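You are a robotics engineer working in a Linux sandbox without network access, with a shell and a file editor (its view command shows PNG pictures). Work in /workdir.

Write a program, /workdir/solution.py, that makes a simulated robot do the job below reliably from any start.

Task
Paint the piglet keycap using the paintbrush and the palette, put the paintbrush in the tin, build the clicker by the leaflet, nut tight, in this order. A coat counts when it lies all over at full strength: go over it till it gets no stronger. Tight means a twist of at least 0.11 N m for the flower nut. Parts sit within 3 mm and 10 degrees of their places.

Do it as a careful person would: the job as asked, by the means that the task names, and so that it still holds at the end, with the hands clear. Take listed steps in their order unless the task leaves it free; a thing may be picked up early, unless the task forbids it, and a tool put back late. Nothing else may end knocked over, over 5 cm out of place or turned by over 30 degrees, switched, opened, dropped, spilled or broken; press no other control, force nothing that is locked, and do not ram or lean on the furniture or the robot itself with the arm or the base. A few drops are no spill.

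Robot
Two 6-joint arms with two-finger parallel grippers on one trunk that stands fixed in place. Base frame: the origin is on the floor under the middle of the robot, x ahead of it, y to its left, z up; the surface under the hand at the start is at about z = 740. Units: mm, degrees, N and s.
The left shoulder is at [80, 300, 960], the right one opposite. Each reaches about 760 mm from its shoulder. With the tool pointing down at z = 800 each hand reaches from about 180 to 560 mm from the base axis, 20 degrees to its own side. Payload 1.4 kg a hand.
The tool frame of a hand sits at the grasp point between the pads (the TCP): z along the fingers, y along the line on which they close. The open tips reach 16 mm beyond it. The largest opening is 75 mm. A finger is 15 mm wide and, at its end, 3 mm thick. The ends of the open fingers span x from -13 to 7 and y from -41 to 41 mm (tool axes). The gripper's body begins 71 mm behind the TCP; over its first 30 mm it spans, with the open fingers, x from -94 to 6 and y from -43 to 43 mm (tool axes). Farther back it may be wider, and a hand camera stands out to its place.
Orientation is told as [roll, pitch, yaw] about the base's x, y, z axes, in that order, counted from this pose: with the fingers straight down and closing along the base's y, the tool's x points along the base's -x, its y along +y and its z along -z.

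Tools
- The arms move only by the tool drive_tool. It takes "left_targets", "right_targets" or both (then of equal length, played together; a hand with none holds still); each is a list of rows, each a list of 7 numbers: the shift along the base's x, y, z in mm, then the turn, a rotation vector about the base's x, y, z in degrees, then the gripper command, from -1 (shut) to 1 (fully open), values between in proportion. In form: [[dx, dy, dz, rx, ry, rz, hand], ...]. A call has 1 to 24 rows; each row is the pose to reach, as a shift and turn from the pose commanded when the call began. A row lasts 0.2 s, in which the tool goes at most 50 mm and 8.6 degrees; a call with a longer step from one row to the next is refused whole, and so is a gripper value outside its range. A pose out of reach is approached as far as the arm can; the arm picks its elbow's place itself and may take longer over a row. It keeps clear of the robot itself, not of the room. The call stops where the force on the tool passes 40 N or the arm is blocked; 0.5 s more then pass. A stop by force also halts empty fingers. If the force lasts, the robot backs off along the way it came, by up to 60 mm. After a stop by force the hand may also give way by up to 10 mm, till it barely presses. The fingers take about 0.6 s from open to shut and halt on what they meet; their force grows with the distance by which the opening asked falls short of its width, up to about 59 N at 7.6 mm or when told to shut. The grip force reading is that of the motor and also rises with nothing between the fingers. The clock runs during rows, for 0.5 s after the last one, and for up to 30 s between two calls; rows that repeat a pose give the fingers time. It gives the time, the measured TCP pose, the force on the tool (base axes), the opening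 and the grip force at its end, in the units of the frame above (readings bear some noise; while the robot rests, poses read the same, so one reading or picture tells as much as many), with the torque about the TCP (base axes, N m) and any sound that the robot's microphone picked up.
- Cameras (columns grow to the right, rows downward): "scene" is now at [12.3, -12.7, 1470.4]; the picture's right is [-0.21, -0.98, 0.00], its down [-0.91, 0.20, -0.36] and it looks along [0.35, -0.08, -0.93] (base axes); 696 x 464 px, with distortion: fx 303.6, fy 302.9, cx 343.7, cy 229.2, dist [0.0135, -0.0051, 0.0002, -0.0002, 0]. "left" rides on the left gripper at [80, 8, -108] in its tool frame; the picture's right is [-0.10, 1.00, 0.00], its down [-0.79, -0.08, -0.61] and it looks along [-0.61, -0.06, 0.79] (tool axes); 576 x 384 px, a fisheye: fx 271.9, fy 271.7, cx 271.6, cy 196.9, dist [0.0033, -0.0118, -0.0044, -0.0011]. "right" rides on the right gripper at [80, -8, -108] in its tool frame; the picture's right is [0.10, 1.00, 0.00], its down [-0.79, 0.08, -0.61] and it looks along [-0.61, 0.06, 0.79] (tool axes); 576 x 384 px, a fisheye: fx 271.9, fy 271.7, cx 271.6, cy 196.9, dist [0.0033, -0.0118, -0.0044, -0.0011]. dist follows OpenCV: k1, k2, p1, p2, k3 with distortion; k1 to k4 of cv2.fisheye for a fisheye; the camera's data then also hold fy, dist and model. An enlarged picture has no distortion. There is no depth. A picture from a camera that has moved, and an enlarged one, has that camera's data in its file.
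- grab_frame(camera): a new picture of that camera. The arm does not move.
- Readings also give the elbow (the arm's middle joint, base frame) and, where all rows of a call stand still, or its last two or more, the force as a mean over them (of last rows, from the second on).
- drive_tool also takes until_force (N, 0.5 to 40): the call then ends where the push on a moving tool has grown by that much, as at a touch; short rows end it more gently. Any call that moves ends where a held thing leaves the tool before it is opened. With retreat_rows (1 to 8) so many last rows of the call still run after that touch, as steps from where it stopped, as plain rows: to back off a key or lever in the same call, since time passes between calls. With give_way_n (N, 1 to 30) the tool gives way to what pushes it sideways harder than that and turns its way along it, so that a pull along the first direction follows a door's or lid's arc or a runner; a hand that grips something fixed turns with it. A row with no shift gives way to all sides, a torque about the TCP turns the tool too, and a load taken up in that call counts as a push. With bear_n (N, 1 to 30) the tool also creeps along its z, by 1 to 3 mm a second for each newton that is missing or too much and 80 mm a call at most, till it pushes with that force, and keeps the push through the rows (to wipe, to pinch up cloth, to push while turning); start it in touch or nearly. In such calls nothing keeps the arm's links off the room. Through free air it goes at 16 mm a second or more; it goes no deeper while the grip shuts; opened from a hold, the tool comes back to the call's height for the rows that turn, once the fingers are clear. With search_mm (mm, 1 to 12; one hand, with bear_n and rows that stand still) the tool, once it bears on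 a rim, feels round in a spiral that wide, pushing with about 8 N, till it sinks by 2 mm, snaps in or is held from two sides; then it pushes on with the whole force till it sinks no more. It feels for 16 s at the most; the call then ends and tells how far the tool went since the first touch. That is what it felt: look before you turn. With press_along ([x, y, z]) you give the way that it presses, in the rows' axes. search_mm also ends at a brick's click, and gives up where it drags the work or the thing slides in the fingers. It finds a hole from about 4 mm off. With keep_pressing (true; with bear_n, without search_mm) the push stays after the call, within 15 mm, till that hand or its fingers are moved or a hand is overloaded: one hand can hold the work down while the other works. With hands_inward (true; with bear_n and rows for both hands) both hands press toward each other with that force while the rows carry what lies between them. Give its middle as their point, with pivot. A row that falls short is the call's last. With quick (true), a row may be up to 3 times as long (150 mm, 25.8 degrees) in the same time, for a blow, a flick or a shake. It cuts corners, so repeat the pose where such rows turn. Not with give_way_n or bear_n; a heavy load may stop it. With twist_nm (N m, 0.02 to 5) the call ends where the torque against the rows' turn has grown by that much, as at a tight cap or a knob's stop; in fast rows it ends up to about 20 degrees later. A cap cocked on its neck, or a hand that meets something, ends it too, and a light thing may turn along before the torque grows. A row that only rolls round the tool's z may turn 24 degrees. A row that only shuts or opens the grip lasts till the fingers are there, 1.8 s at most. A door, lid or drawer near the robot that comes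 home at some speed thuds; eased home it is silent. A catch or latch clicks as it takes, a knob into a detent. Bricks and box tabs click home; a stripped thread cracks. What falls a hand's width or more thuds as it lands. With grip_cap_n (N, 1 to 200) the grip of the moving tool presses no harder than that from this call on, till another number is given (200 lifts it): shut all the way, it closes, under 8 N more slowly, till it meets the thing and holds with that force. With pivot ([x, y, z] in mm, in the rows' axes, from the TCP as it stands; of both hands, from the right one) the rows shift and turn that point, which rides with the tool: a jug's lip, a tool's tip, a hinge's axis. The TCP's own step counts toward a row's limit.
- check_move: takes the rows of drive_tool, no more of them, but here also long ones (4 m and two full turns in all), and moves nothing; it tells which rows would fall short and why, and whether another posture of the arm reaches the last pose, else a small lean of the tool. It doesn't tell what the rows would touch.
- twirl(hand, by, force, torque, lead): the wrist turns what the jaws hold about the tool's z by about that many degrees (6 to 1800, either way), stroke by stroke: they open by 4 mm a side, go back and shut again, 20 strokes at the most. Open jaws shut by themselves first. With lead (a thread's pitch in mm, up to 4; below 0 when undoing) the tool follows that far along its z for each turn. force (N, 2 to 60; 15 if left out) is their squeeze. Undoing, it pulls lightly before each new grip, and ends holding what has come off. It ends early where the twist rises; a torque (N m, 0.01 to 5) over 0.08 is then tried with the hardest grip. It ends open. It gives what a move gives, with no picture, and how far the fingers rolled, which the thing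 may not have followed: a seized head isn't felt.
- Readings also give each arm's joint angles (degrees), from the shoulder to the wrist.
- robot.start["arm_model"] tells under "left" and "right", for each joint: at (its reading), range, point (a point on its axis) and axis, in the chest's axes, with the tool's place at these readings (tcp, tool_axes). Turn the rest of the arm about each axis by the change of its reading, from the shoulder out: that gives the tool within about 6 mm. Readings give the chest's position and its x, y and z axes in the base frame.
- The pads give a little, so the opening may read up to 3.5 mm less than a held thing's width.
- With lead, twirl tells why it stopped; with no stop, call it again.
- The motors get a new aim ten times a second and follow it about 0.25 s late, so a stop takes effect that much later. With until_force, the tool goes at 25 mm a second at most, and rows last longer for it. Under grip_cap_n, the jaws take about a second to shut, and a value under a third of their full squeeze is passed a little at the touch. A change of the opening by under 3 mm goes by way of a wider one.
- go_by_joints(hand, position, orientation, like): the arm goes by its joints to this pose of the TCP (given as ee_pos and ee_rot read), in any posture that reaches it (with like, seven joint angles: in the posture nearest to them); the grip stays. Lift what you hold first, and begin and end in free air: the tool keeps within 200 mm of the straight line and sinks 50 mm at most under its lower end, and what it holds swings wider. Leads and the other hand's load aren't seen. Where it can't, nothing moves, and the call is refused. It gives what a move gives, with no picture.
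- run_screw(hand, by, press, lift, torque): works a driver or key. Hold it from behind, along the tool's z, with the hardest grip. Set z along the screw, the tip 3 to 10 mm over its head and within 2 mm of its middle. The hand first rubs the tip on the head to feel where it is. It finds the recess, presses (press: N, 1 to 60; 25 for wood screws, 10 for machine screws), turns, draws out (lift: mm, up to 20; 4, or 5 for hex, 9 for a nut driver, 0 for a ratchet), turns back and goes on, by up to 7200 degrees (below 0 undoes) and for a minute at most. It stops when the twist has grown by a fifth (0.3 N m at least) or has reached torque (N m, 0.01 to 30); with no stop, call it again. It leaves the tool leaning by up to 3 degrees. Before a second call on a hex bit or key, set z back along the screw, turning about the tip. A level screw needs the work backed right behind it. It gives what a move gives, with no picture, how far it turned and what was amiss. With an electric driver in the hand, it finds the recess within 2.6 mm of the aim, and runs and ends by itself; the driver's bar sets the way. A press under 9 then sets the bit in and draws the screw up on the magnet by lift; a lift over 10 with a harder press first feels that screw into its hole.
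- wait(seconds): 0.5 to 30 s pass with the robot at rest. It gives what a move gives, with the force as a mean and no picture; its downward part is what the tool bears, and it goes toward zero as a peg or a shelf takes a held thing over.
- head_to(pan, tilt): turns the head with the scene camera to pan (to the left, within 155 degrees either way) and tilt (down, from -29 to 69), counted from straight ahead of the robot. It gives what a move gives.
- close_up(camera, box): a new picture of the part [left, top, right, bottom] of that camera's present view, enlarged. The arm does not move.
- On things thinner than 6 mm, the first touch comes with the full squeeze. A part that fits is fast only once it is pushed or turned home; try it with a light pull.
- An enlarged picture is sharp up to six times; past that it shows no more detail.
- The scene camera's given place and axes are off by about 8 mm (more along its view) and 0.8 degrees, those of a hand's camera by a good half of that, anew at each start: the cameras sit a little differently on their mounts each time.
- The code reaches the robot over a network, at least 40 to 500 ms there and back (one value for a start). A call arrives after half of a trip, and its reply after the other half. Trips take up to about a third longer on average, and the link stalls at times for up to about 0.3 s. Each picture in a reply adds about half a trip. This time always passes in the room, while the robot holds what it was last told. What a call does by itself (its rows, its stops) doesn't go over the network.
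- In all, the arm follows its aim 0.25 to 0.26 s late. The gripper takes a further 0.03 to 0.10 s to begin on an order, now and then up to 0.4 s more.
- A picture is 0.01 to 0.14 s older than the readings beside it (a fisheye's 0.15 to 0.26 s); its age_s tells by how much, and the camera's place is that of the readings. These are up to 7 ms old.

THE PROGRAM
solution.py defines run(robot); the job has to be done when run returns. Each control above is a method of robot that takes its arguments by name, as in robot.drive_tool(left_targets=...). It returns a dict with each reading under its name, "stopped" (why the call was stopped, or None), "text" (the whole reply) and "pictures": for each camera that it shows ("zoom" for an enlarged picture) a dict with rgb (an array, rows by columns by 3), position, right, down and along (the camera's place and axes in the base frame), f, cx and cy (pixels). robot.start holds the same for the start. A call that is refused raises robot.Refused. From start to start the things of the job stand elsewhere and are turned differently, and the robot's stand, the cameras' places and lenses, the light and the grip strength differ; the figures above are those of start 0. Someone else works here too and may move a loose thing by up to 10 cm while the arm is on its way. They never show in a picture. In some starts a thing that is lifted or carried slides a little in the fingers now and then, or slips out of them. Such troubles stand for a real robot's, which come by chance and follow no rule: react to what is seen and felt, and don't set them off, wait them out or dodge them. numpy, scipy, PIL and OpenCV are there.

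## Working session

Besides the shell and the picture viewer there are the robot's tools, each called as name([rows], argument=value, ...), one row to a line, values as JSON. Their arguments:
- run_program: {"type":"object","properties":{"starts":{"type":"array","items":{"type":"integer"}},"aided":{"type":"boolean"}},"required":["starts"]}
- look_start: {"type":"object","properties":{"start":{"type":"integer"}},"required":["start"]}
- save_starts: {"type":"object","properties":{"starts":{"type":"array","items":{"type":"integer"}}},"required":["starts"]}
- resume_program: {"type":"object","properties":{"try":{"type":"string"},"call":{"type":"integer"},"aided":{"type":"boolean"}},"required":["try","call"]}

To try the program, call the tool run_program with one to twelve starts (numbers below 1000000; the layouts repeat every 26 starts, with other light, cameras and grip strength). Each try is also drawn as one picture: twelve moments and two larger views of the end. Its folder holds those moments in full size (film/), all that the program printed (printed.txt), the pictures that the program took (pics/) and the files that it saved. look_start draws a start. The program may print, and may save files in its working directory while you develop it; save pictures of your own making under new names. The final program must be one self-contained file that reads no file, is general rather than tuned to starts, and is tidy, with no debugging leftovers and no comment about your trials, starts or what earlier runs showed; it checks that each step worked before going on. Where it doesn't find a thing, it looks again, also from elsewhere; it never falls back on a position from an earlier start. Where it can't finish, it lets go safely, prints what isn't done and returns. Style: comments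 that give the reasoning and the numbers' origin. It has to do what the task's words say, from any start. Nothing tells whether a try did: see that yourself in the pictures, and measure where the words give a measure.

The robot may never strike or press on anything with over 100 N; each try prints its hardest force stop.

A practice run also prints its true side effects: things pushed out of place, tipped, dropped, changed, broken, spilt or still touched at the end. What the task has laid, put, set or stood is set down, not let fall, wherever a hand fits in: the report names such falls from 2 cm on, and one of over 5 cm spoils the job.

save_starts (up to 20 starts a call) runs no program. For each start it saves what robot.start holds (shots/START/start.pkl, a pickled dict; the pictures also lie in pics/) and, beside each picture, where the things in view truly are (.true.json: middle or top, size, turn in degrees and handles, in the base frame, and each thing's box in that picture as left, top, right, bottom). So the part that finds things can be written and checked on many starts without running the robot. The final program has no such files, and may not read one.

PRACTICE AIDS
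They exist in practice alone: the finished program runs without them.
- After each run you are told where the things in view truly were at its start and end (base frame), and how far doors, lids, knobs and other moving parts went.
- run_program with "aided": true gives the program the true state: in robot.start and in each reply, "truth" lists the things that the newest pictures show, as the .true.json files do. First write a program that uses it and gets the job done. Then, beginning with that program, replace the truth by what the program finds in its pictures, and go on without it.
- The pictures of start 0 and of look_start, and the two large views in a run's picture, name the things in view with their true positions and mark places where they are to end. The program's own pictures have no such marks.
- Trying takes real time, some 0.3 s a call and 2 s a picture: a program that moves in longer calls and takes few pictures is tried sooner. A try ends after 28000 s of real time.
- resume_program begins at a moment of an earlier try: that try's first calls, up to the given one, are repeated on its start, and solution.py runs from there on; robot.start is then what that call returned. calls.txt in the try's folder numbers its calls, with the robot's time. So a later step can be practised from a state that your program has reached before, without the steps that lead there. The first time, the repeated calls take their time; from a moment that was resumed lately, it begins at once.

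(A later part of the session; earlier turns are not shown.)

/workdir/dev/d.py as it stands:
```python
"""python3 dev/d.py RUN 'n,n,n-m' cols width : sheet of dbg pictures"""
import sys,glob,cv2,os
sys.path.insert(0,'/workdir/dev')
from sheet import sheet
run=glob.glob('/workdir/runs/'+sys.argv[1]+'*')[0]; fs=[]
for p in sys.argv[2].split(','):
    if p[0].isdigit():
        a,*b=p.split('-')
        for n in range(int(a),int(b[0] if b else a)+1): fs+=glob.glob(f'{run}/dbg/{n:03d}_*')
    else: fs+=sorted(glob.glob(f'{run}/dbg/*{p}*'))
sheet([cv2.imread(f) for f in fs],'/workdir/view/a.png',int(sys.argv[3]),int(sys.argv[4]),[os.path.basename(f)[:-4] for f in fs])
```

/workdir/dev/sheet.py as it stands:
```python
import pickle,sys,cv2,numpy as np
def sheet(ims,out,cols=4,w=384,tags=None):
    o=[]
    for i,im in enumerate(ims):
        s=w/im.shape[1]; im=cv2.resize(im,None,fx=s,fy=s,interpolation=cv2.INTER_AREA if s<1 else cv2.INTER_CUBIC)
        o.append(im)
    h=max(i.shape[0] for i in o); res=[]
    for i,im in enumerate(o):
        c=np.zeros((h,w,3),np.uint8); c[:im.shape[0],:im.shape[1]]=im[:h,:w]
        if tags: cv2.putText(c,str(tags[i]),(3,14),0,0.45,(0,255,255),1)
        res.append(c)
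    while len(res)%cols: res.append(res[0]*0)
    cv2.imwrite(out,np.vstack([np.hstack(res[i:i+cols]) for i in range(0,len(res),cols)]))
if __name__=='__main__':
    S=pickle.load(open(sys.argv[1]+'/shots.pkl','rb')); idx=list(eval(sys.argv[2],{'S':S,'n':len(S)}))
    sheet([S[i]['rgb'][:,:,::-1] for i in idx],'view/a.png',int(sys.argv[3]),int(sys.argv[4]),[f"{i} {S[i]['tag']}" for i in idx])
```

View /workdir/runs/040_start25/film.png

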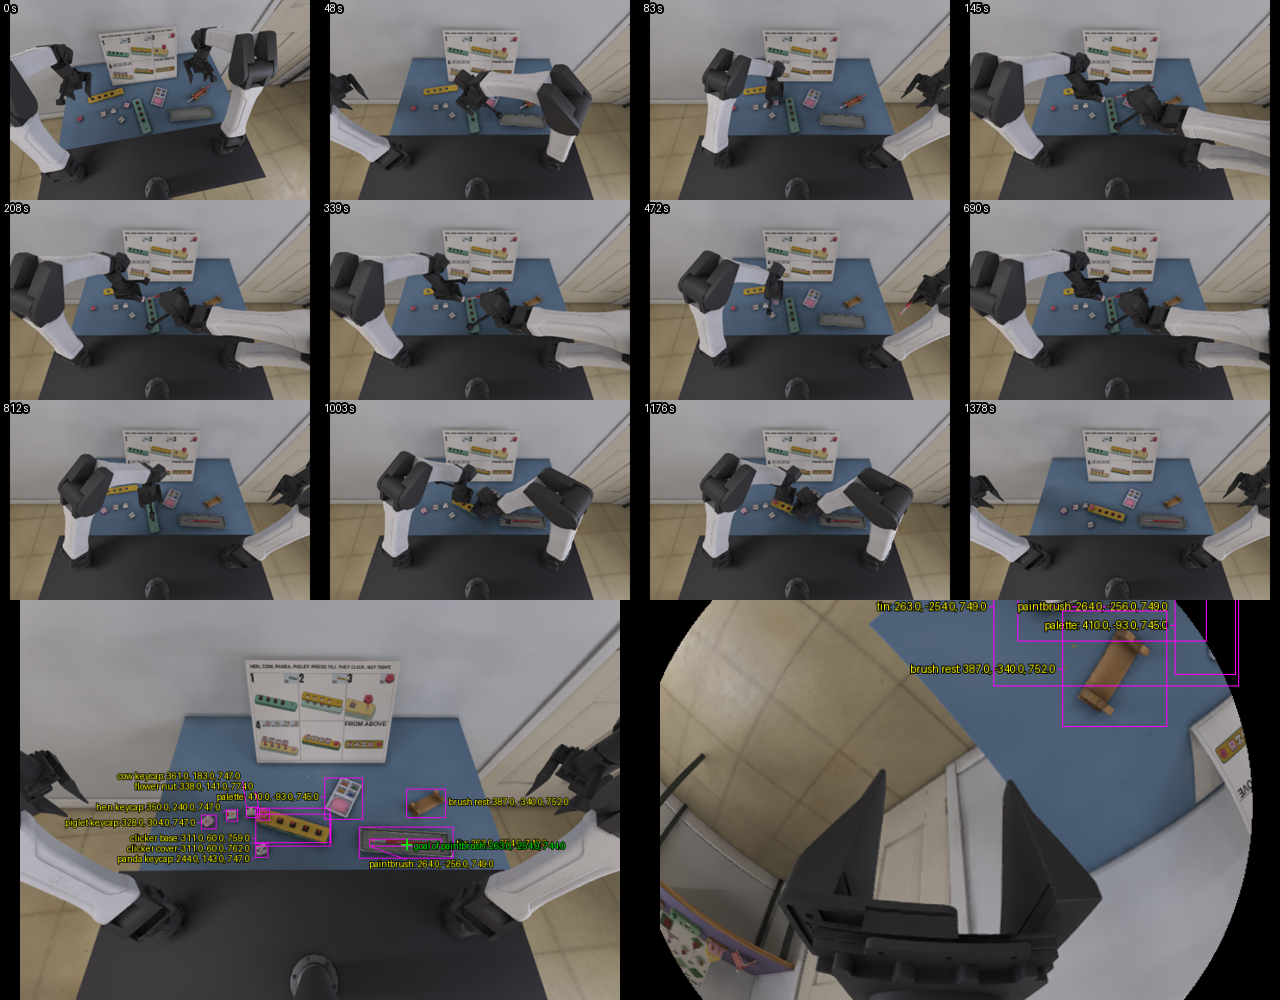

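```bash
cd /workdir; awk '/^\[(43[1-9]|44[0-9]|52[2-9]|53[0-9]|540) /' runs/040*/log.txt | grep -v route | cut -c1-250
```

```text
[431 907] part left nut 0.94 98 [ 0.03  0.24 -0.58 -0.2   0.11 12.53] #168
[431 907]   truth nut [385.0, 117.0, 780.0] -71.00 0 [773.0, 787.0] | est 
[431 907]   truth base [344.0, 43.0, 759.0] 60.00 0 [740.0, 778.0] | est [336.51  40.68  59.92]
[431 907] KEEP 6 call 431
[431 907]   truth leaflet [635.0, -25.0, 873.0] -90.00 0 [740.0, 1005.0] | est [534.99 -31.27  -0.42]
[431 907]   truth tin [263.0, -254.0, 749.0] -94.00 0 [740.0, 758.0] | est [ 258.49 -258.     85.27]
[431 907]   truth palette [410.0, -93.0, 745.0] -26.00 0 [740.0, 750.0] | est [404.11 -96.72 -26.93]
[431 907]   truth cow [361.0, 183.0, 747.0] -88.00 0 [740.0, 754.0] | est [357.51 179.88 -88.66]
[431 907]   truth hen [350.0, 240.0, 747.0] 10.00 0 [740.0, 754.0] | est [347.41 237.22   9.16]
[431 907]   truth panda [299.0, 140.0, 747.0] 128.00 0 [740.0, 754.0] | est [295.43 137.13 127.06]
[431 907]   truth piglet [328.0, 304.0, 747.0] -135.00 0 [740.0, 754.0] | est [ 317.38  297.7  -135.02]
[431 907]   truth base [344.0, 43.0, 759.0] 60.00 0 [740.0, 778.0] | est [336.51  40.68  59.92]
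[431 907] STEP tighten the nut 
[431 907] nut plan left 52.91 -107.09 (48, 12, 6, -85, 0, -30) 
[432 912]    > drive l 18 [-92.8, 415.7, 113.0, 0.2, -1.2, 81.5, 0.2]  => [290.5, 534.7, 933.6] [0.0, -0.5, 47.2] F [0.5, 1.0, 0.3] T [0.03, -0.02, -0.03] w 43.10 0.20 
[433 913]    > drive r 2 [0.0, 0.0, 0.0, 0.0, 0.0, 0.0, 0.8]  => [297.4, -534.2, 929.3] [1.8, -2.6, -45.4] F [0.5, -0.4, 1.0] T [0.01, -0.01, 0.02] w 65.90 0.10 
[434 918]    > drive r 20 [-5.2, 501.5, -112.9, 3.6, -33.6, 102.1, 0.8]  => [292.9, -31.0, 818.9] [1.1, -32.2, 59.4] F [0.5, 0.9, 1.2] T [-0.05, -0.01, 0.02] w 65.90 0.10 
[435 918] see right base share 0.65 seen 0.67 chi 13 [-0.02  0.99 -3.38  0.95  0.03 -0.11] [0.34 0.16 0.29 0.31 0.19 0.11] #169
[436 920]    > drive r 3 [-1.2, -0.7, 0.4, 0.2, 0.0, 0.5, 0.8]  => [292.5, -30.8, 818.6] [1.4, -32.3, 59.5] F [1.1, 0.5, 0.5] T [0.04, -0.04, -0.02] w 65.90 0.00 
[437 920] see right base share 0.62 seen 0.67 chi 10 [-0.06  1.35 -0.    0.68 -0.26  0.1 ] [0.34 0.16 0.29 0.29 0.18 0.11] #170
[438 922]    > drive r 7 [-0.0, -0.7, 0.5, -0.1, -0.2, 0.1, 0.8]  => [291.3, -31.8, 819.5] [1.2, -32.0, 60.0] F [0.3, -0.2, 1.0] T [-0.01, 0.04, -0.02] w 65.90 0.10 
[439 926]    > drive r 15 [1.6, 0.4, -49.5, 0.2, -0.3, -0.3, 0.8]  => [292.9, -31.3, 769.4] [1.0, -32.4, 60.0] F [-0.1, -0.1, 0.2] T [-0.04, 0.04, -0.01] w 65.90 0.00 
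[439 926] at grasp right base [-90.69   0.    23.06   0.   -30.     0.  ] [ 0.25  0.04  0.55 -0.06 -0.07 -0.18] 
[440 927]    > drive r 2 [0.0, 0.0, 0.0, 0.0, 0.0, 0.0, -1.0]  => [293.0, -31.6, 769.1] [0.9, -32.6, 60.0] F [-1.4, -0.9, 0.9] T [-0.06, -0.06, -0.04] w 47.40 55.80 
[441 931]    > drive l 15 [96.1, -416.6, -111.0, -0.6, 0.4, 8.3, 0.2]  => [387.3, 116.4, 827.1] [-0.5, 0.3, 55.1] F [0.4, 0.0, 0.0] T [0.02, 0.01, -0.05] w 43.10 0.00 
[442 931] see left base share 0.63 seen 0.26 chi 2 [-0.43  1.51  0.84  0.7   0.14 -0.19] [0.28 0.34 0.66 0.69 0.4  0.16] #171
[443 931] part left nut 0.90 94 [-0.56 -0.26  2.6   0.35 -0.52 12.42] #172
[443 931]   truth nut [386.0, 117.0, 780.0] -71.00 0 [773.0, 787.0] | est 
[443 931]   truth base [343.0, 43.0, 759.0] 60.00 0 [740.0, 778.0] | est [336.7   40.16  59.82]
[444 933]    > drive l 5 [-0.9, 0.9, -20.7, 0.3, 0.4, 0.5, 0.2]  => [385.9, 117.4, 805.7] [-0.1, 0.1, 56.1] F [-0.7, 0.2, 0.1] T [-0.04, 0.0, -0.05] w 43.10 0.10 
[445 935]    > drive l 5 [0.5, -0.1, -11.3, -0.1, 0.2, -0.5, 0.2]  => [386.1, 117.6, 793.9] [0.3, 0.3, 56.0] F [-1.7, 1.2, 0.8] T [0.01, 0.01, 0.0] w 43.10 0.00 
[446 937]    > drive l 2 [0.0, 0.0, 0.0, 0.0, 0.0, 0.0, -1.0] {'grip_cap_n': 20.0} => [387.0, 117.7, 792.6] [0.0, 0.3, 55.9] F [4.7, -2.1, -0.3] T [0.07, 0.02, 0.1] w 25.60 16.80 
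[446 937]    text: left joints allow a turn about the tool's z of: [200.0, -30.0]
[447 942]    > drive l 23 [-3.3, -0.5, -0.4, -0.4, -0.5, -160.0, -1.0] {'twist_nm': 0.35} => [383.2, 118.3, 792.1] [0.2, 0.0, -103.7] F [2.4, -1.8, -0.5] T [-0.06, 0.11, 0.07] w 25.60 16.00 
[447 942]    text: left joints allow a turn about the tool's z of: [40.0, -190.0]
[448 944]    > drive l 2 [0.0, 0.0, 0.0, 0.0, 0.0, 0.0, 0.2] {'grip_cap_n': 200} => [383.1, 118.3, 792.0] [0.2, 0.0, -103.7] F [1.4, 0.0, -0.3] T [0.03, 0.02, 0.04] w 43.40 0.00 
[448 944]    text: left joints allow a turn about the tool's z of: [40.0, -190.0]
[448 944] stroke 0 0.07 31.96 
[449 949]    > drive l 21 [3.3, 0.5, 0.4, 0.4, 0.5, 159.3, 0.2]  => [384.1, 117.8, 789.8] [0.7, 0.2, 54.9] F [-0.9, 0.2, 0.3] T [0.01, -0.01, -0.02] w 43.40 0.00 
[522 1131] part left nut 0.78 81 [ -0.02  -0.2   -0.8   -0.08  -0.14 -15.28] #185
[522 1131]   truth nut [385.0, 118.0, 774.0] 27.00 0 [767.0, 781.0] | est 
[522 1131]   truth base [344.0, 44.0, 759.0] 61.00 0 [740.0, 778.0] | est [336.7   40.16  59.82]
[523 1132]    > drive l 3 [-0.3, -0.6, -0.7, 0.2, 0.1, 0.7, 0.2]  => [387.2, 119.9, 789.3] [0.1, 0.0, 55.6] F [1.8, -0.6, -1.5] T [0.02, 0.04, -0.02] w 43.00 0.00 
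[524 1135]    > drive l 2 [0.0, 0.0, 0.0, 0.0, 0.0, 0.0, -1.0] {'grip_cap_n': 20.0} => [388.0, 119.8, 789.9] [-0.1, 0.0, 56.0] F [0.6, -1.0, -0.5] T [0.03, 0.03, 0.0] w 24.40 16.00 
[524 1135]    text: left joints allow a turn about the tool's z of: [200.0, -30.0]
[525 1142]    > drive l 23 [-3.3, -0.5, -0.4, -0.4, -0.5, -160.0, -1.0] {'twist_nm': 0.35} => [383.0, 114.3, 790.0] [-0.8, -2.2, -102.8] F [0.6, -2.5, 1.1] T [-0.04, 0.03, 0.08] w 25.30 20.30 
[525 1142]    text: left joints allow a turn about the tool's z of: [40.0, -190.0]
[526 1143]    > drive l 2 [0.0, 0.0, 0.0, 0.0, 0.0, 0.0, 0.2] {'grip_cap_n': 200} => [383.8, 117.3, 789.7] [-0.5, -1.1, -103.1] F [0.1, -1.1, 0.0] T [-0.03, 0.0, 0.06] w 43.20 0.10 
[526 1143]    text: left joints allow a turn about the tool's z of: [40.0, -190.0]
[526 1143] stroke 13 0.08 26.69 
[527 1148]    > drive l 21 [3.3, 0.5, 0.4, 0.4, 0.5, 158.7, 0.2]  => [386.9, 119.3, 788.7] [0.0, 0.1, 54.5] F [1.4, -1.1, -0.9] T [0.01, 0.04, -0.02] w 43.20 0.00 
[528 1148] part left nut 0.79 82 [-0.08 -0.25 -0.35  0.24  0.04 13.88] #186
[528 1148]   truth nut [386.0, 118.0, 774.0] -103.00 0 [767.0, 781.0] | est 
[528 1148]   truth base [344.0, 44.0, 759.0] 60.00 0 [740.0, 778.0] | est [336.7   40.16  59.82]
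[529 1150]    > drive l 3 [0.6, -0.4, -0.1, -0.1, 0.1, 1.1, 0.2]  => [387.4, 119.0, 788.9] [0.1, 0.1, 55.6] F [1.2, -0.4, -0.5] T [-0.02, 0.03, -0.02] w 43.20 0.00 
[530 1152]    > drive l 2 [0.0, 0.0, 0.0, 0.0, 0.0, 0.0, -1.0] {'grip_cap_n': 20.0} => [387.6, 118.1, 789.7] [0.1, 0.1, 55.8] F [6.1, -2.2, -0.1] T [-0.02, 0.05, -0.05] w 24.50 16.80 
[530 1152]    text: left joints allow a turn about the tool's z of: [200.0, -30.0]
[531 1156]    > drive l 23 [-3.3, -0.5, -0.4, -0.4, -0.5, -160.0, -1.0] {'twist_nm': 0.35} => [399.3, 107.5, 789.7] [-1.1, -3.9, -24.7] F [-1.6, 1.4, 1.4] T [-0.07, 0.02, -0.08] w 0.60 0.10 stopped in row 13 (left hand): the held thing left the tool;
[531 1156]    text: left joints allow a turn about the tool's z of: [120.0, -110.0] | stopped in row 13 (left hand): the held thing left the tool; the commanded pose is now the measured one
[532 1158]    > drive l 2 [0.0, 0.0, 0.0, 0.0, 0.0, 0.0, 0.2] {'grip_cap_n': 200} => [397.5, 110.7, 790.4] [-1.0, -3.1, -24.5] F [-1.5, 0.4, 0.4] T [-0.02, 0.0, -0.01] w 43.40 0.20 
[532 1158]    text: left joints allow a turn about the tool's z of: [120.0, -110.0]
[532 1158] stroke 14 -0.08 26.29 
[533 1163]    > drive l 21 [1.9, 1.3, 0.3, 0.2, 0.3, 80.1, 0.2]  => [408.3, 122.1, 788.7] [-1.1, -5.5, 56.1] F [6.9, -0.5, -2.5] T [-0.03, 0.07, -0.16] w 43.40 0.10 
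[534 1163] part left nut 0.90 86 [ 0.29  3.79  0.28 -0.08  0.32 72.04] #187
[534 1163]   truth nut [383.0, 120.0, 774.0] -103.00 0 [767.0, 781.0] | est 
[534 1163]   truth base [342.0, 45.0, 759.0] 61.00 0 [740.0, 778.0] | est [336.7   40.16  59.82]
[535 1166]    > drive l 9 [-24.8, -4.5, 0.2, -4.2, 4.1, -0.4, 0.2]  => [403.6, 123.9, 789.3] [-2.8, -3.5, 56.6] F [6.3, 3.0, -1.5] T [0.09, -0.14, -0.1] w 42.80 0.10 
[536 1169]    > drive l 2 [0.0, 0.0, 0.0, 0.0, 0.0, 0.0, -1.0] {'grip_cap_n': 20.0} => [394.7, 130.0, 788.2] [-0.6, -3.6, 56.7] F [3.6, 5.1, 0.2] T [0.09, -0.03, -0.03] w 0.00 38.60 
[536 1169]    text: left joints allow a turn about the tool's z of: [200.0, -30.0]
[537 1174]    > drive l 23 [-3.3, -0.5, -0.4, -0.4, -0.5, -160.0, -1.0] {'twist_nm': 0.35} => [387.3, 110.7, 791.4] [3.6, 4.1, -103.9] F [3.1, 0.7, -0.9] T [0.06, -0.1, -0.02] w 0.00 37.70 
[537 1174]    text: left joints allow a turn about the tool's z of: [50.0, -190.0]
[538 1176]    > drive l 2 [0.0, 0.0, 0.0, 0.0, 0.0, 0.0, 0.2] {'grip_cap_n': 200} => [397.8, 104.8, 795.8] [6.2, 3.6, -104.8] F [4.5, 0.5, -0.7] T [0.03, -0.15, -0.06] w 43.90 0.10 
[538 1176]    text: left joints allow a turn about the tool's z of: [50.0, -190.0]
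[538 1176] stroke 15 -0.02 26.51 
[539 1181]    > drive l 21 [3.3, 0.5, 0.4, 0.4, 0.5, 160.0, 0.2]  => [408.5, 118.2, 792.0] [-4.5, -2.7, 56.1] F [5.3, 4.0, 0.6] T [-0.01, -0.06, -0.17] w 44.00 0.10 
[540 1181] part left nut 0.16 15 [ 2.17 -1.   -1.05 -1.07 -0.93 35.83] #188
[540 1181]   truth nut [376.0, 123.0, 774.0] -101.00 0 [767.0, 781.0] | est 
[540 1181]   truth base [337.0, 47.0, 759.0] 63.00 0 [740.0, 778.0] | est [336.7   40.16  59.82]
[540 1181] TROUBLE tighten the nut the nut is not on its stud 
```

```bash
cd /workdir; for r in 034 035; do echo == $r; grep -E 'drive|truth nut' runs/$r*/log.txt | sed -E 's/\{[^}]*(twist_nm|bear_n)[^}]*\}/&/' | tail -42 | cut -c1-235; done | awk 'NR%1==0' | sed -E 's/ +/ /g' | cut -c1-200 | tail -64
```

```text
== 034
[1 375] > drive l 2 [0.0, 0.0, 0.0, 0.0, 0.0, 0.0, -1.0] => [324.0, 41.9, 783.7] [0.6, 0.4, 38.4] F [-1.0, -1.0, 0.5] T [-0.03, -0.05, -0.02] w 24.30 56.70 
[6 381] > drive l 8 [0.0, 0.0, 0.0, 0.0, 0.0, 0.0, -1.0] {'bear_n': 12} => [323.9, 41.4, 782.5] [0.5, 0.6, 38.3] F [-0.9, 1.1, 11.2] T [0.09, -0.05, 0.0] w 24.30 55.70 
[11 386] > drive l 20 [0.0, 0.0, 0.0, 0.0, 0.0, -30.0, -1.0] {'twist_nm': 0.1, 'bear_n': 12} => [323.0, 40.6, 783.7] [0.4, 1.5, 36.2] F [0.7, -0.5, 0.3] T [-0.05, 0.0, -0.01] w 24.40 55.70 stopped in 
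[16 397] > drive l 20 [0.0, 0.0, 0.0, 0.0, 0.0, -30.0, -1.0] {'twist_nm': 0.15, 'bear_n': 12} => [320.8, 39.9, 782.3] [-0.2, 2.4, 7.2] F [-1.1, 1.1, 15.4] T [0.36, -0.09, 0.09] w 24.40 56.20 
[21 408] > drive l 20 [0.0, 0.0, 0.0, 0.0, 0.0, -30.0, -1.0] {'twist_nm': 0.25, 'bear_n': 12} => [319.5, 39.9, 782.1] [-0.4, 2.2, -22.1] F [-3.7, 3.2, 13.4] T [0.14, -0.29, 0.2] w 24.40 56.20 
[26 416] > drive l 20 [0.0, 0.0, 0.0, 0.0, 0.0, -30.0, -1.0] {'twist_nm': 0.4, 'bear_n': 12} => [319.0, 40.5, 782.2] [-0.5, 1.9, -51.5] F [0.6, -2.0, 15.0] T [-0.01, -0.14, 0.29] w 24.40 56.30 
[31 425] > drive l 20 [0.0, 0.0, 0.0, 0.0, 0.0, -30.0, -1.0] {'twist_nm': 0.6, 'bear_n': 12} => [319.5, 40.7, 782.0] [-0.3, 1.5, -80.7] F [-2.1, 0.3, 15.2] T [-0.29, -0.21, 0.26] w 24.40 56.20 
[36 433] > drive l 20 [0.0, 0.0, 0.0, 0.0, 0.0, -30.0, -1.0] {'twist_nm': 1.0, 'bear_n': 12} => [321.0, 38.7, 782.0] [0.2, 1.0, -111.5] F [-3.1, 0.7, 14.0] T [0.04, 0.42, 0.28] w 23.80 56.30 
== 035
[1 360] > drive r 2 [0.0, 0.0, 0.0, 0.0, 0.0, 0.0, -1.0] => [300.7, -531.5, 930.3] [2.4, -2.4, -46.3] F [0.3, 0.1, 0.1] T [0.02, 0.03, 0.01] w 0.00 43.10 
[2 366] > drive r 22 [217.7, 517.7, -103.7, 13.3, -35.0, 135.8, -1.0] => [518.7, -13.5, 831.4] [0.7, -31.3, 93.3] F [5.5, 3.1, 0.6] T [-0.08, 0.05, -0.03] w 0.00 42.70 
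[3 367] > drive r 2 [-11.9, 32.0, -5.7, 1.5, -1.4, 6.0, -1.0] => [507.1, 18.9, 823.6] [-1.0, -32.5, 100.4] F [-1.4, -1.4, 0.2] T [-0.02, -0.01, -0.02] w 0.00 43.40 
[4 368] > drive r 4 [-0.5, -0.7, -24.6, 0.2, 0.1, 0.3, -1.0] => [505.8, 19.2, 800.6] [-1.0, -32.5, 100.9] F [-8.7, -4.7, -0.1] T [0.02, -0.06, -0.03] w 0.00 43.40 
[5 371] > drive r 10 [0.9, -0.9, -21.5, 0.2, 0.1, -0.2, -1.0] => [506.8, 18.2, 789.5] [-0.8, -33.3, 100.6] F [-0.4, -0.4, 4.5] T [-0.13, 0.03, -0.04] w 0.00 42.80 
[8 372] > drive l 3 [-0.0, -0.9, 3.6, -0.3, 0.1, -0.4, 0.1] => [325.3, 38.0, 788.1] [0.7, 0.3, 38.0] F [-0.6, -1.4, -1.3] T [-0.02, -0.02, 0.02] w 39.50 0.10 
[9 374] > drive l 3 [0.7, -1.1, 2.2, -0.2, -0.2, -0.3, 0.1] => [326.8, 36.7, 790.6] [0.1, 0.4, 37.6] F [0.5, 0.1, -0.5] T [0.01, -0.05, 0.01] w 39.50 0.10 
[10 375] > drive l 2 [0.0, 0.0, 0.0, 0.0, 0.0, 0.0, -1.0] => [326.9, 36.7, 791.0] [0.1, 0.3, 37.6] F [0.8, -2.0, 0.5] T [0.09, 0.01, 0.02] w 23.80 56.50 
[15 380] > drive l 7 [-1.5, -0.4, -1.6, 0.1, 0.2, -24.9, -1.0] => [325.9, 38.2, 791.8] [0.2, 0.7, 13.3] F [-5.3, 3.1, 0.0] T [-0.12, -0.1, 0.07] w 23.80 56.10 
[20 386] > drive l 7 [-0.7, -1.2, -2.7, -0.1, -0.2, -25.5, -1.0] => [324.7, 35.0, 791.4] [-0.1, 0.8, -12.6] F [-3.3, 1.6, 0.9] T [-0.11, -0.18, 0.05] w 23.80 55.90 
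[25 392] > drive l 7 [-0.8, 1.5, -1.8, -0.1, -0.3, -24.7, -1.0] => [323.6, 35.3, 791.4] [-0.5, 0.1, -37.1] F [1.7, -1.4, 1.9] T [0.17, 0.2, 0.02] w 23.80 56.40 
[30 398] > drive l 7 [-0.2, 1.3, -1.9, 0.4, 0.0, -25.3, -1.0] => [323.4, 35.8, 791.1] [-0.4, 0.3, -62.1] F [1.1, -1.7, 2.5] T [0.1, 0.05, 0.04] w 23.80 56.20 
[35 403] > drive l 7 [-0.3, 1.5, -1.8, 0.0, 0.0, -25.2, -1.0] => [323.2, 36.7, 791.0] [-0.5, 0.1, -87.4] F [1.5, -1.7, 3.5] T [0.15, 0.16, 0.04] w 23.80 56.40 
[40 409] > drive l 7 [-0.3, 1.2, -1.8, 0.0, 0.1, -24.9, -1.0] => [323.3, 37.9, 790.7] [-0.4, 0.0, -112.0] F [1.1, -2.0, 5.1] T [0.16, 0.25, 0.11] w 23.80 55.80 
[45 414] > drive l 2 [0.0, 0.0, 0.0, 0.0, 0.0, 0.0, 0.1] => [323.2, 38.4, 791.1] [-0.4, -0.2, -112.3] F [-0.3, 0.3, 0.2] T [0.0, 0.01, 0.01] w 39.80 0.00 
[46 419] > drive l 20 [2.8, -1.5, -0.8, 1.3, -0.2, 149.9, 0.1] => [320.2, 35.1, 783.7] [1.4, 2.6, 36.1] F [-0.3, -0.3, 0.6] T [-0.04, 0.07, -0.02] w 39.80 0.00 
[48 420] > drive l 5 [6.8, 2.2, 6.6, 0.7, -2.4, 1.6, 0.1] => [331.2, 40.3, 786.1] [0.2, -0.8, 38.0] F [0.5, -1.4, -0.5] T [0.01, 0.09, -0.03] w 39.80 0.00 
[49 422] > drive l 4 [-4.2, -3.0, 4.2, -0.4, 1.0, -0.3, 0.1] => [328.9, 39.3, 790.1] [0.6, -0.4, 38.2] F [-0.3, 0.0, -0.6] T [-0.02, 0.0, -0.06] w 39.80 0.10 
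[50 423] > drive l 2 [0.0, 0.0, 0.0, 0.0, 0.0, 0.0, -1.0] => [329.4, 38.5, 790.3] [0.4, -0.5, 38.2] F [2.1, -0.9, -0.6] T [0.1, 0.12, -0.09] w 25.50 56.40 
[55 429] > drive l 7 [-3.0, -1.7, -0.9, -0.5, 0.8, -25.5, -1.0] => [329.1, 38.9, 790.8] [0.5, -0.1, 13.7] F [-0.8, 2.2, 0.4] T [0.02, -0.04, 0.1] w 25.20 55.40 
[60 434] > drive l 7 [-3.3, -2.1, -1.3, -0.4, 0.6, -26.0, -1.0] => [327.7, 36.5, 790.5] [0.5, 0.4, -11.9] F [-1.1, 2.2, -0.2] T [-0.06, -0.01, 0.09] w 25.20 55.80 
[65 440] > drive l 7 [-2.8, 0.9, -1.0, -0.3, 0.3, -25.1, -1.0] => [327.0, 34.4, 790.5] [-0.2, 0.1, -37.0] F [-0.2, 1.5, 0.2] T [-0.08, -0.09, 0.16] w 24.10 56.30 
[70 446] > drive l 7 [-2.6, 2.7, -1.1, 0.2, 0.3, -25.0, -1.0] => [325.0, 34.2, 790.6] [-0.1, 0.1, -61.9] F [2.3, -1.7, 3.0] T [-0.13, 0.06, 0.18] w 23.60 56.10 
[75 451] > drive l 7 [-0.8, 3.4, -1.3, 0.1, 0.4, -25.0, -1.0] => [323.5, 39.5, 790.1] [-0.3, 0.8, -87.0] F [0.7, -0.2, 0.6] T [-0.12, -0.1, 0.21] w 23.70 55.70 
[80 457] > drive l 7 [0.6, -0.9, -0.9, -0.6, 0.3, -24.9, -1.0] => [321.5, 42.0, 789.7] [-0.6, 1.5, -111.2] F [0.8, -1.2, 1.7] T [-0.05, -0.32, 0.22] w 23.60 56.20 
[85 462] > drive l 2 [0.0, 0.0, 0.0, 0.0, 0.0, 0.0, 0.1] => [319.6, 40.0, 789.2] [-0.7, 1.6, -112.6] F [0.6, -0.4, 0.8] T [0.04, -0.01, 0.06] w 39.60 0.00 
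[86 466] > drive l 20 [7.4, -2.7, 1.1, 0.1, -2.4, 150.2, 0.1] => [350.7, 34.1, 789.0] [-3.6, -4.1, 37.1] F [5.0, -0.7, -0.9] T [0.07, -0.07, -0.08] w 39.50 0.00 
[88 469] > drive l 10 [-27.5, 5.6, 1.3, 0.6, 5.9, 0.7, 0.1] => [307.0, 38.4, 789.1] [2.0, 3.3, 37.3] F [1.4, -2.0, -1.8] T [-0.06, -0.08, -0.05] w 40.10 0.10 
[89 471] > drive l 7 [16.2, 1.3, 1.2, 0.6, -3.4, 0.4, 0.1] => [312.1, 41.3, 788.9] [2.0, 2.0, 37.5] F [-0.8, 0.1, -0.4] T [-0.08, 0.02, 0.01] w 40.10 0.10 
[90 473] > drive l 2 [0.0, 0.0, 0.0, 0.0, 0.0, 0.0, -1.0] => [315.5, 39.8, 789.5] [1.6, 1.4, 37.6] F [-1.1, -0.7, -0.3] T [-0.03, -0.02, -0.04] w 25.30 56.80 
[95 478] > drive l 7 [7.0, -1.0, 0.0, -0.8, -1.3, -24.9, -1.0] => [317.3, 52.2, 791.1] [2.9, 0.7, 14.8] F [-1.3, 3.2, 0.9] T [0.03, -0.01, 0.24] w 25.30 56.50 
[100 484] > drive l 7 [4.4, -12.6, -1.4, -2.7, -0.3, -26.7, -1.0] => [313.2, 46.8, 789.7] [1.2, 3.5, -11.7] F [-1.3, 2.8, 2.1] T [0.08, 0.13, 0.25] w 23.80 56.30 
[105 490] > drive l 7 [7.9, -7.7, -0.3, -2.3, -2.2, -25.0, -1.0] => [315.1, 49.9, 789.4] [-0.3, 3.8, -32.8] F [-5.5, 8.8, 2.7] T [-0.04, 0.04, 0.91] w 24.20 56.20 
 return job.drive(S,rows,**k)
 File "solution.py", line 1034, in drive
 stopped = self.call("drive_tool", **{side + "_targets": rows}, **options)["stopped"]
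```

```bash
cd /workdir; awk '/^\[(54[1-9]|5[5-9][0-9]|6[0-9][0-9]) /' runs/040*/log.txt | grep -v -E 'route|joints allow|truth nut' | sed -E 's/ +/ /g; s/ T \[[^]]*\]//' | cut -c1-190 | head -75; grep -E 'truth panda' runs/040*/log.txt | tail -2
```

```text
[541 1183] > drive l 6 [0.0, 0.0, 28.3, 0.0, 0.0, 0.0, 0.2] => [373.5, 111.6, 815.5] [0.8, 2.2, 55.5] F [-0.6, 0.1, -1.6] w 44.10 0.00 
[542 1184] > drive r 2 [0.0, 0.0, 0.0, 0.0, 0.0, 0.0, 0.7] {'grip_cap_n': 200} => [290.4, -31.1, 769.5] [1.1, -32.4, 61.5] F [0.8, -0.1, 0.8] w 65.60 0.10 
[543 1187] > drive r 10 [0.0, 0.0, 57.4, 0.0, 0.0, 0.0, 0.7] => [291.1, -32.0, 823.2] [1.1, -32.4, 60.9] F [0.3, -0.1, -1.1] w 65.60 0.00 
[543 1187] STEP tighten the nut 
[543 1187] nut plan left 52.85 -107.15 (48, 12, 6, -85, 0, -30) 
[544 1191] > drive l 18 [-84.9, 423.3, 115.2, 1.0, -2.2, -7.8, 0.2] => [289.8, 530.3, 930.9] [-0.9, 1.3, 48.0] F [0.2, 0.6, -0.2] w 44.10 0.00 
[545 1192] > drive r 2 [0.0, 0.0, 0.0, 0.0, 0.0, 0.0, 0.8] => [291.3, -31.9, 823.4] [1.0, -32.4, 60.9] F [0.5, 0.4, -1.6] w 65.60 0.20 
[546 1194] > drive r 6 [1.3, -0.0, -3.7, -0.0, 0.1, -1.0, 0.8] => [295.5, -28.7, 825.0] [1.0, -32.9, 59.6] F [0.5, -0.4, 0.7] w 65.60 0.10 
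[547 1194] not there right base 0.07 31 [0.76 0.64 0.47 0.15 0.12 0.39] #189
[549 1194] candidate right base base [322.7 32.16] 0.63 252 #190
[549 1194] see right base share 0.63 seen 0.64 chi 184949 [ -4.4 7.89 -0.42 -0.15 -0.33 177.7 ] [0.89 0.26 0.48 0.54 0.31 0.14] #191
[549 1194] TROUBLE tighten the nut the base has been moved 
[549 1194] STEP tighten the nut 
[549 1194] nut plan right 124.23 -35.77 (48, 12, 6, -85, 0, -30) 
[550 1200] > drive r 20 [0.3, -502.3, 108.5, -3.7, 35.3, -101.8, 0.8] => [293.3, -532.5, 929.7] [1.8, -1.9, -45.3] F [-1.8, 1.3, -0.6] w 65.60 0.10 
[551 1201] > drive l 2 [0.0, 0.0, 0.0, 0.0, 0.0, 0.0, 0.8] => [289.8, 530.7, 931.1] [-0.7, 1.2, 47.7] F [0.3, -0.4, -0.2] w 66.00 0.10 
[552 1206] > drive l 22 [99.2, -366.4, -95.9, -22.2, -31.7, -145.0, 0.8] => [389.6, 166.4, 839.5] [-4.9, -27.6, -100.1] F [3.5, 0.0, 0.9] w 66.00 0.10 
[553 1208] > drive l 5 [-14.2, -39.6, -21.7, -3.9, -2.6, -12.5, 0.8] => [374.8, 127.0, 817.9] [-0.7, -30.1, -114.7] F [0.5, 0.3, 0.3] w 66.00 0.00 
[554 1208] see left base share 0.50 seen 0.67 chi 12 [4.17 1.62 0.32 0.77 0.18 0.01] [0.24 0.16 0.3 0.32 0.19 0.11] #192
[555 1210] > drive l 3 [0.2, 1.8, -4.8, 0.2, 0.7, -0.3, 0.8] => [373.3, 128.6, 811.6] [-1.9, -30.3, -114.4] F [-2.3, 0.2, 0.2] w 66.00 0.10 
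[556 1210] see left base share 0.50 seen 0.67 chi 7 [ 1.1 0.19 -0.01 0.43 0.14 -0.14] [0.21 0.15 0.28 0.29 0.18 0.11] #193
[557 1212] > drive l 7 [2.1, 1.1, 1.4, -0.0, -0.2, 0.1, 0.8] => [377.5, 128.2, 815.5] [-1.5, -30.3, -114.8] F [0.0, -1.1, 0.6] w 66.00 0.00 
[558 1214] > drive l 7 [-2.1, 1.5, -2.5, 0.1, 0.1, 0.3, 0.8] => [375.1, 129.3, 812.8] [-1.5, -30.3, -114.7] F [0.5, 0.1, 0.5] w 66.00 0.00 
[559 1218] > drive l 15 [0.3, 0.4, -49.8, 0.1, 0.1, 0.2, 0.8] => [376.1, 129.4, 762.7] [-1.6, -30.3, -114.4] F [0.0, -0.8, 0.9] w 66.00 0.00 
[559 1218] at grasp left base [-90.69 0. 23.06 0. -30. 0. ] [ 0.19 0.75 0.24 -0.08 -0.05 0.01] 
[560 1219] > drive l 2 [0.0, 0.0, 0.0, 0.0, 0.0, 0.0, -1.0] => [375.7, 129.7, 762.7] [-1.8, -30.3, -114.3] F [-0.1, 0.2, 0.7] w 47.60 56.00 
[561 1220] > drive r 2 [0.0, 0.0, 0.0, 0.0, 0.0, 0.0, 0.2] => [293.8, -533.0, 930.0] [1.8, -2.0, -45.3] F [-0.1, -0.6, -0.4] w 43.50 0.00 
[562 1226] > drive r 22 [44.1, 452.3, -93.2, -2.8, -2.3, 148.9, 0.2] => [339.7, -79.9, 840.3] [-1.3, -2.4, 103.0] F [-0.6, -0.3, 1.1] w 43.50 0.00 
[563 1227] > drive r 4 [-48.4, 55.1, -11.9, -0.0, -0.4, 20.3, 0.2] => [289.7, -24.9, 827.7] [-1.4, -2.1, 123.5] F [3.8, 4.1, -1.6] w 43.50 0.00 
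[564 1227] not there right base 0.50 228 [2.55 1.63 1.9 0.23 0.41 0.48] #194
[566 1227] candidate right base base [327.73 44.08] 0.66 299 #195
[566 1227] see right base share 0.66 seen 0.73 chi 139711 [ -2.58 -0.36 -1.03 0.33 -0.34 179.42] [0.36 0.28 0.5 0.48 0.37 0.19] #196
[566 1227] TROUBLE tighten the nut the base has been moved 
[567 1229] > drive l 2 [0.0, 0.0, 0.0, 0.0, 0.0, 0.0, 0.7] {'grip_cap_n': 200} => [376.1, 129.7, 762.3] [-1.6, -30.3, -114.4] F [-0.2, -0.4, 0.3] w 65.30 0.00 
[568 1232] > drive l 10 [0.0, 0.0, 57.6, 0.0, 0.0, 0.0, 0.7] => [372.5, 131.2, 814.9] [-2.5, -30.3, -113.8] F [-0.2, -0.2, -1.1] w 65.30 0.10 
[568 1232] STEP tighten the nut 
[568 1232] nut plan left 53.01 -106.99 (48, 12, 6, -85, 0, -30) 
[569 1238] > drive l 22 [-84.3, 291.0, 86.4, 24.1, 25.6, 116.6, 0.7] => [289.6, 420.0, 902.3] [-7.5, -1.6, 6.6] F [0.3, -0.4, -0.7] w 65.30 0.10 
[570 1240] > drive l 11 [-1.7, 111.5, 29.8, 5.8, 5.4, 40.7, 0.7] => [288.0, 532.3, 934.0] [0.0, 0.1, 47.7] F [-0.5, -1.2, -1.3] w 65.30 0.00 
[571 1242] > drive r 2 [0.0, 0.0, 0.0, 0.0, 0.0, 0.0, 0.8] => [290.1, -25.3, 827.3] [-1.4, -2.1, 123.7] F [0.6, 0.4, 0.6] w 65.40 0.00 
[572 1246] > drive r 16 [-1.4, -4.1, -8.9, 31.5, 4.4, -59.1, 0.8] => [289.2, -29.6, 819.0] [0.9, -32.5, 62.9] F [-0.5, -0.2, 1.4] w 65.40 0.10 
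[573 1246] see right base share 0.62 seen 0.67 chi 5 [ 0.38 1.86 -2.2 0.36 -0.01 0.36] [0.31 0.16 0.29 0.3 0.18 0.11] #197
[574 1247] > drive r 3 [-0.4, -0.9, -0.1, 0.0, 0.3, -0.7, 0.8] => [289.1, -29.8, 819.0] [1.3, -32.5, 62.1] F [0.0, 0.7, -0.3] w 65.40 0.10 
[575 1247] see right base share 0.66 seen 0.68 chi 3 [ 0.03 0.26 -0.56 0.2 -0.18 0.02] [0.3 0.15 0.28 0.28 0.18 0.11] #198
[576 1250] > drive r 7 [-0.1, -0.4, 0.2, -0.1, -0.0, -0.1, 0.8] => [288.9, -30.0, 819.4] [1.4, -32.4, 61.9] F [0.2, 0.0, 0.3] w 65.40 0.00 
[577 1253] > drive r 15 [0.5, 0.0, -49.5, -0.1, -0.2, 0.0, 0.8] => [289.8, -30.3, 769.7] [1.4, -32.4, 61.7] F [0.7, 0.2, 1.1] w 65.40 0.00 
[577 1253] at grasp right base [-90.69 0. 23.06 0. -30. 0. ] [ 0.22 -0.48 0.15 -0.07 -0.02 0.32] 
[578 1254] > drive r 2 [0.0, 0.0, 0.0, 0.0, 0.0, 0.0, -1.0] => [288.9, -30.3, 769.4] [1.4, -32.5, 61.8] F [0.9, 0.1, -0.2] w 47.60 56.10 
[579 1256] > drive l 2 [0.0, 0.0, 0.0, 0.0, 0.0, 0.0, 0.2] => [288.1, 532.7, 934.1] [0.2, 0.1, 47.6] F [-0.4, -1.4, -0.1] w 43.70 0.10 
[580 1259] > drive l 15 [87.1, -408.1, -112.1, 0.0, 0.4, 8.5, 0.2] => [376.4, 124.6, 825.5] [0.3, 0.7, 56.0] F [-0.1, 0.1, 0.5] w 43.70 0.00 
[581 1259] see left base share 0.64 seen 0.25 chi 1 [-0.34 0.98 0.76 -0.13 -0. -0.17] [0.26 0.31 0.68 0.53 0.4 0.17] #199
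[582 1259] part left nut 0.88 92 [ -0.85 0.11 -3.24 0.16 -0. -19.98] #200
[582 1259] truth base [337.0, 47.0, 759.0] 63.00 0 [740.0, 778.0] | est [330.17 43.55 62.26]
[583 1261] > drive l 5 [0.0, -2.4, -25.2, 0.3, -0.4, -0.1, 0.2] => [376.7, 122.1, 799.4] [0.1, 0.3, 56.3] F [0.2, 0.1, 0.7] w 43.70 0.00 
[584 1263] > drive l 5 [-0.3, 0.1, -11.2, 0.0, 0.0, -0.4, 0.2] => [376.0, 121.8, 788.7] [0.1, 0.1, 56.0] F [-0.5, -0.2, 0.5] w 43.70 0.20 
[585 1266] > drive l 2 [0.0, 0.0, 0.0, 0.0, 0.0, 0.0, -1.0] {'grip_cap_n': 20.0} => [375.7, 121.6, 786.6] [0.2, 0.3, 56.0] F [1.8, -0.5, -0.4] w 24.50 16.60 
[586 1270] > drive l 23 [-3.5, -0.3, -0.4, -0.8, -0.3, -160.0, -1.0] {'twist_nm': 0.35} => [384.8, 108.1, 784.8] [-0.2, -4.0, -44.5] F [4.5, -4.4, -1.5] w 0.20 16.30 stopped in row 15 (left 
[587 1272] > drive l 2 [0.0, 0.0, 0.0, 0.0, 0.0, 0.0, 0.2] {'grip_cap_n': 200} => [384.1, 109.9, 784.4] [0.2, -3.5, -44.4] F [1.1, -0.4, 0.1] w 43.50 0.10 
[587 1272] stroke 0 0.05 26.29 
[588 1277] > drive l 21 [2.6, 1.2, 0.3, 0.5, 0.2, 100.3, 0.2] => [401.6, 124.4, 784.8] [-0.4, -6.9, 56.4] F [4.7, 2.1, -0.4] w 43.50 0.00 
[589 1277] part left nut 0.89 85 [-2.35 2.18 0.5 0.31 -0.37 -0.26] #201
[589 1277] truth base [335.0, 48.0, 759.0] 63.00 0 [740.0, 778.0] | est [330.17 43.55 62.26]
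[590 1280] > drive l 10 [-28.5, -2.1, 3.8, -5.7, 4.5, -0.4, 0.2] => [393.8, 127.8, 786.0] [-2.9, -3.9, 56.8] F [5.6, 3.6, -1.7] w 43.20 0.10 
[591 1283] > drive l 2 [0.0, 0.0, 0.0, 0.0, 0.0, 0.0, -1.0] {'grip_cap_n': 20.0} => [383.9, 134.6, 784.7] [-0.3, -3.7, 57.1] F [3.5, 5.6, -0.6] w 0.00 43.10 
[592 1288] > drive l 23 [-3.5, -0.3, -0.4, -0.8, -0.3, -160.0, -1.0] {'twist_nm': 0.35} => [371.3, 110.3, 790.7] [4.3, 5.1, -104.2] F [3.8, 0.1, -1.1] w 0.00 43.30 
[593 1290] > drive l 2 [0.0, 0.0, 0.0, 0.0, 0.0, 0.0, 0.2] {'grip_cap_n': 200} => [360.6, 107.9, 790.3] [2.0, 3.9, -105.3] F [1.8, -0.5, 0.0] w 43.20 0.10 
[593 1290] stroke 1 -0.03 26.62 
[594 1294] > drive l 21 [3.5, 0.3, 0.4, 0.8, 0.3, 160.0, 0.2] => [369.5, 107.5, 789.4] [-0.9, 3.0, 55.0] F [2.8, -1.9, -0.3] w 43.40 0.10 
[595 1294] part left nut 0.00 0 [ 1.4 2.54 1.37 0.01 0.02 -0.02] #202
[595 1294] truth base [317.0, 58.0, 759.0] 72.00 0 [740.0, 778.0] | est [330.17 43.55 62.26]
[595 1294] TROUBLE tighten the nut the nut is not on its stud 
[596 1296] > drive l 6 [0.0, 0.0, 30.5, 0.0, 0.0, 0.0, 0.2] => [356.5, 112.1, 815.9] [1.8, 3.9, 55.4] F [-0.7, -0.5, -0.9] w 43.50 0.00 
[597 1298] > drive r 2 [0.0, 0.0, 0.0, 0.0, 0.0, 0.0, 0.8] {'grip_cap_n': 200} => [286.2, -28.9, 769.2] [1.5, -32.4, 63.3] F [-0.1, -0.2, 0.3] w 66.30 0.10 
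[598 1300] > drive r 10 [0.0, 0.0, 57.7, 0.0, 0.0, 0.0, 0.8] => [287.1, -30.3, 824.2] [1.6, -32.1, 62.5] F [-0.1, 0.8, -1.1] w 66.30 0.10 
[598 1300] STEP tighten the nut 
[409 876]   truth panda [299.0, 140.0, 747.0] 128.00 0 [740.0, 754.0] | est [295.74 136.83 127.03]
[431 907]   truth panda [299.0, 140.0, 747.0] 128.00 0 [740.0, 754.0] | est [295.43 137.13 127.06]
```

```bash
cd /workdir; python3 dev/d.py 040 '169,171,186,142,143,144' 3 520
```

```text
(no output)
```

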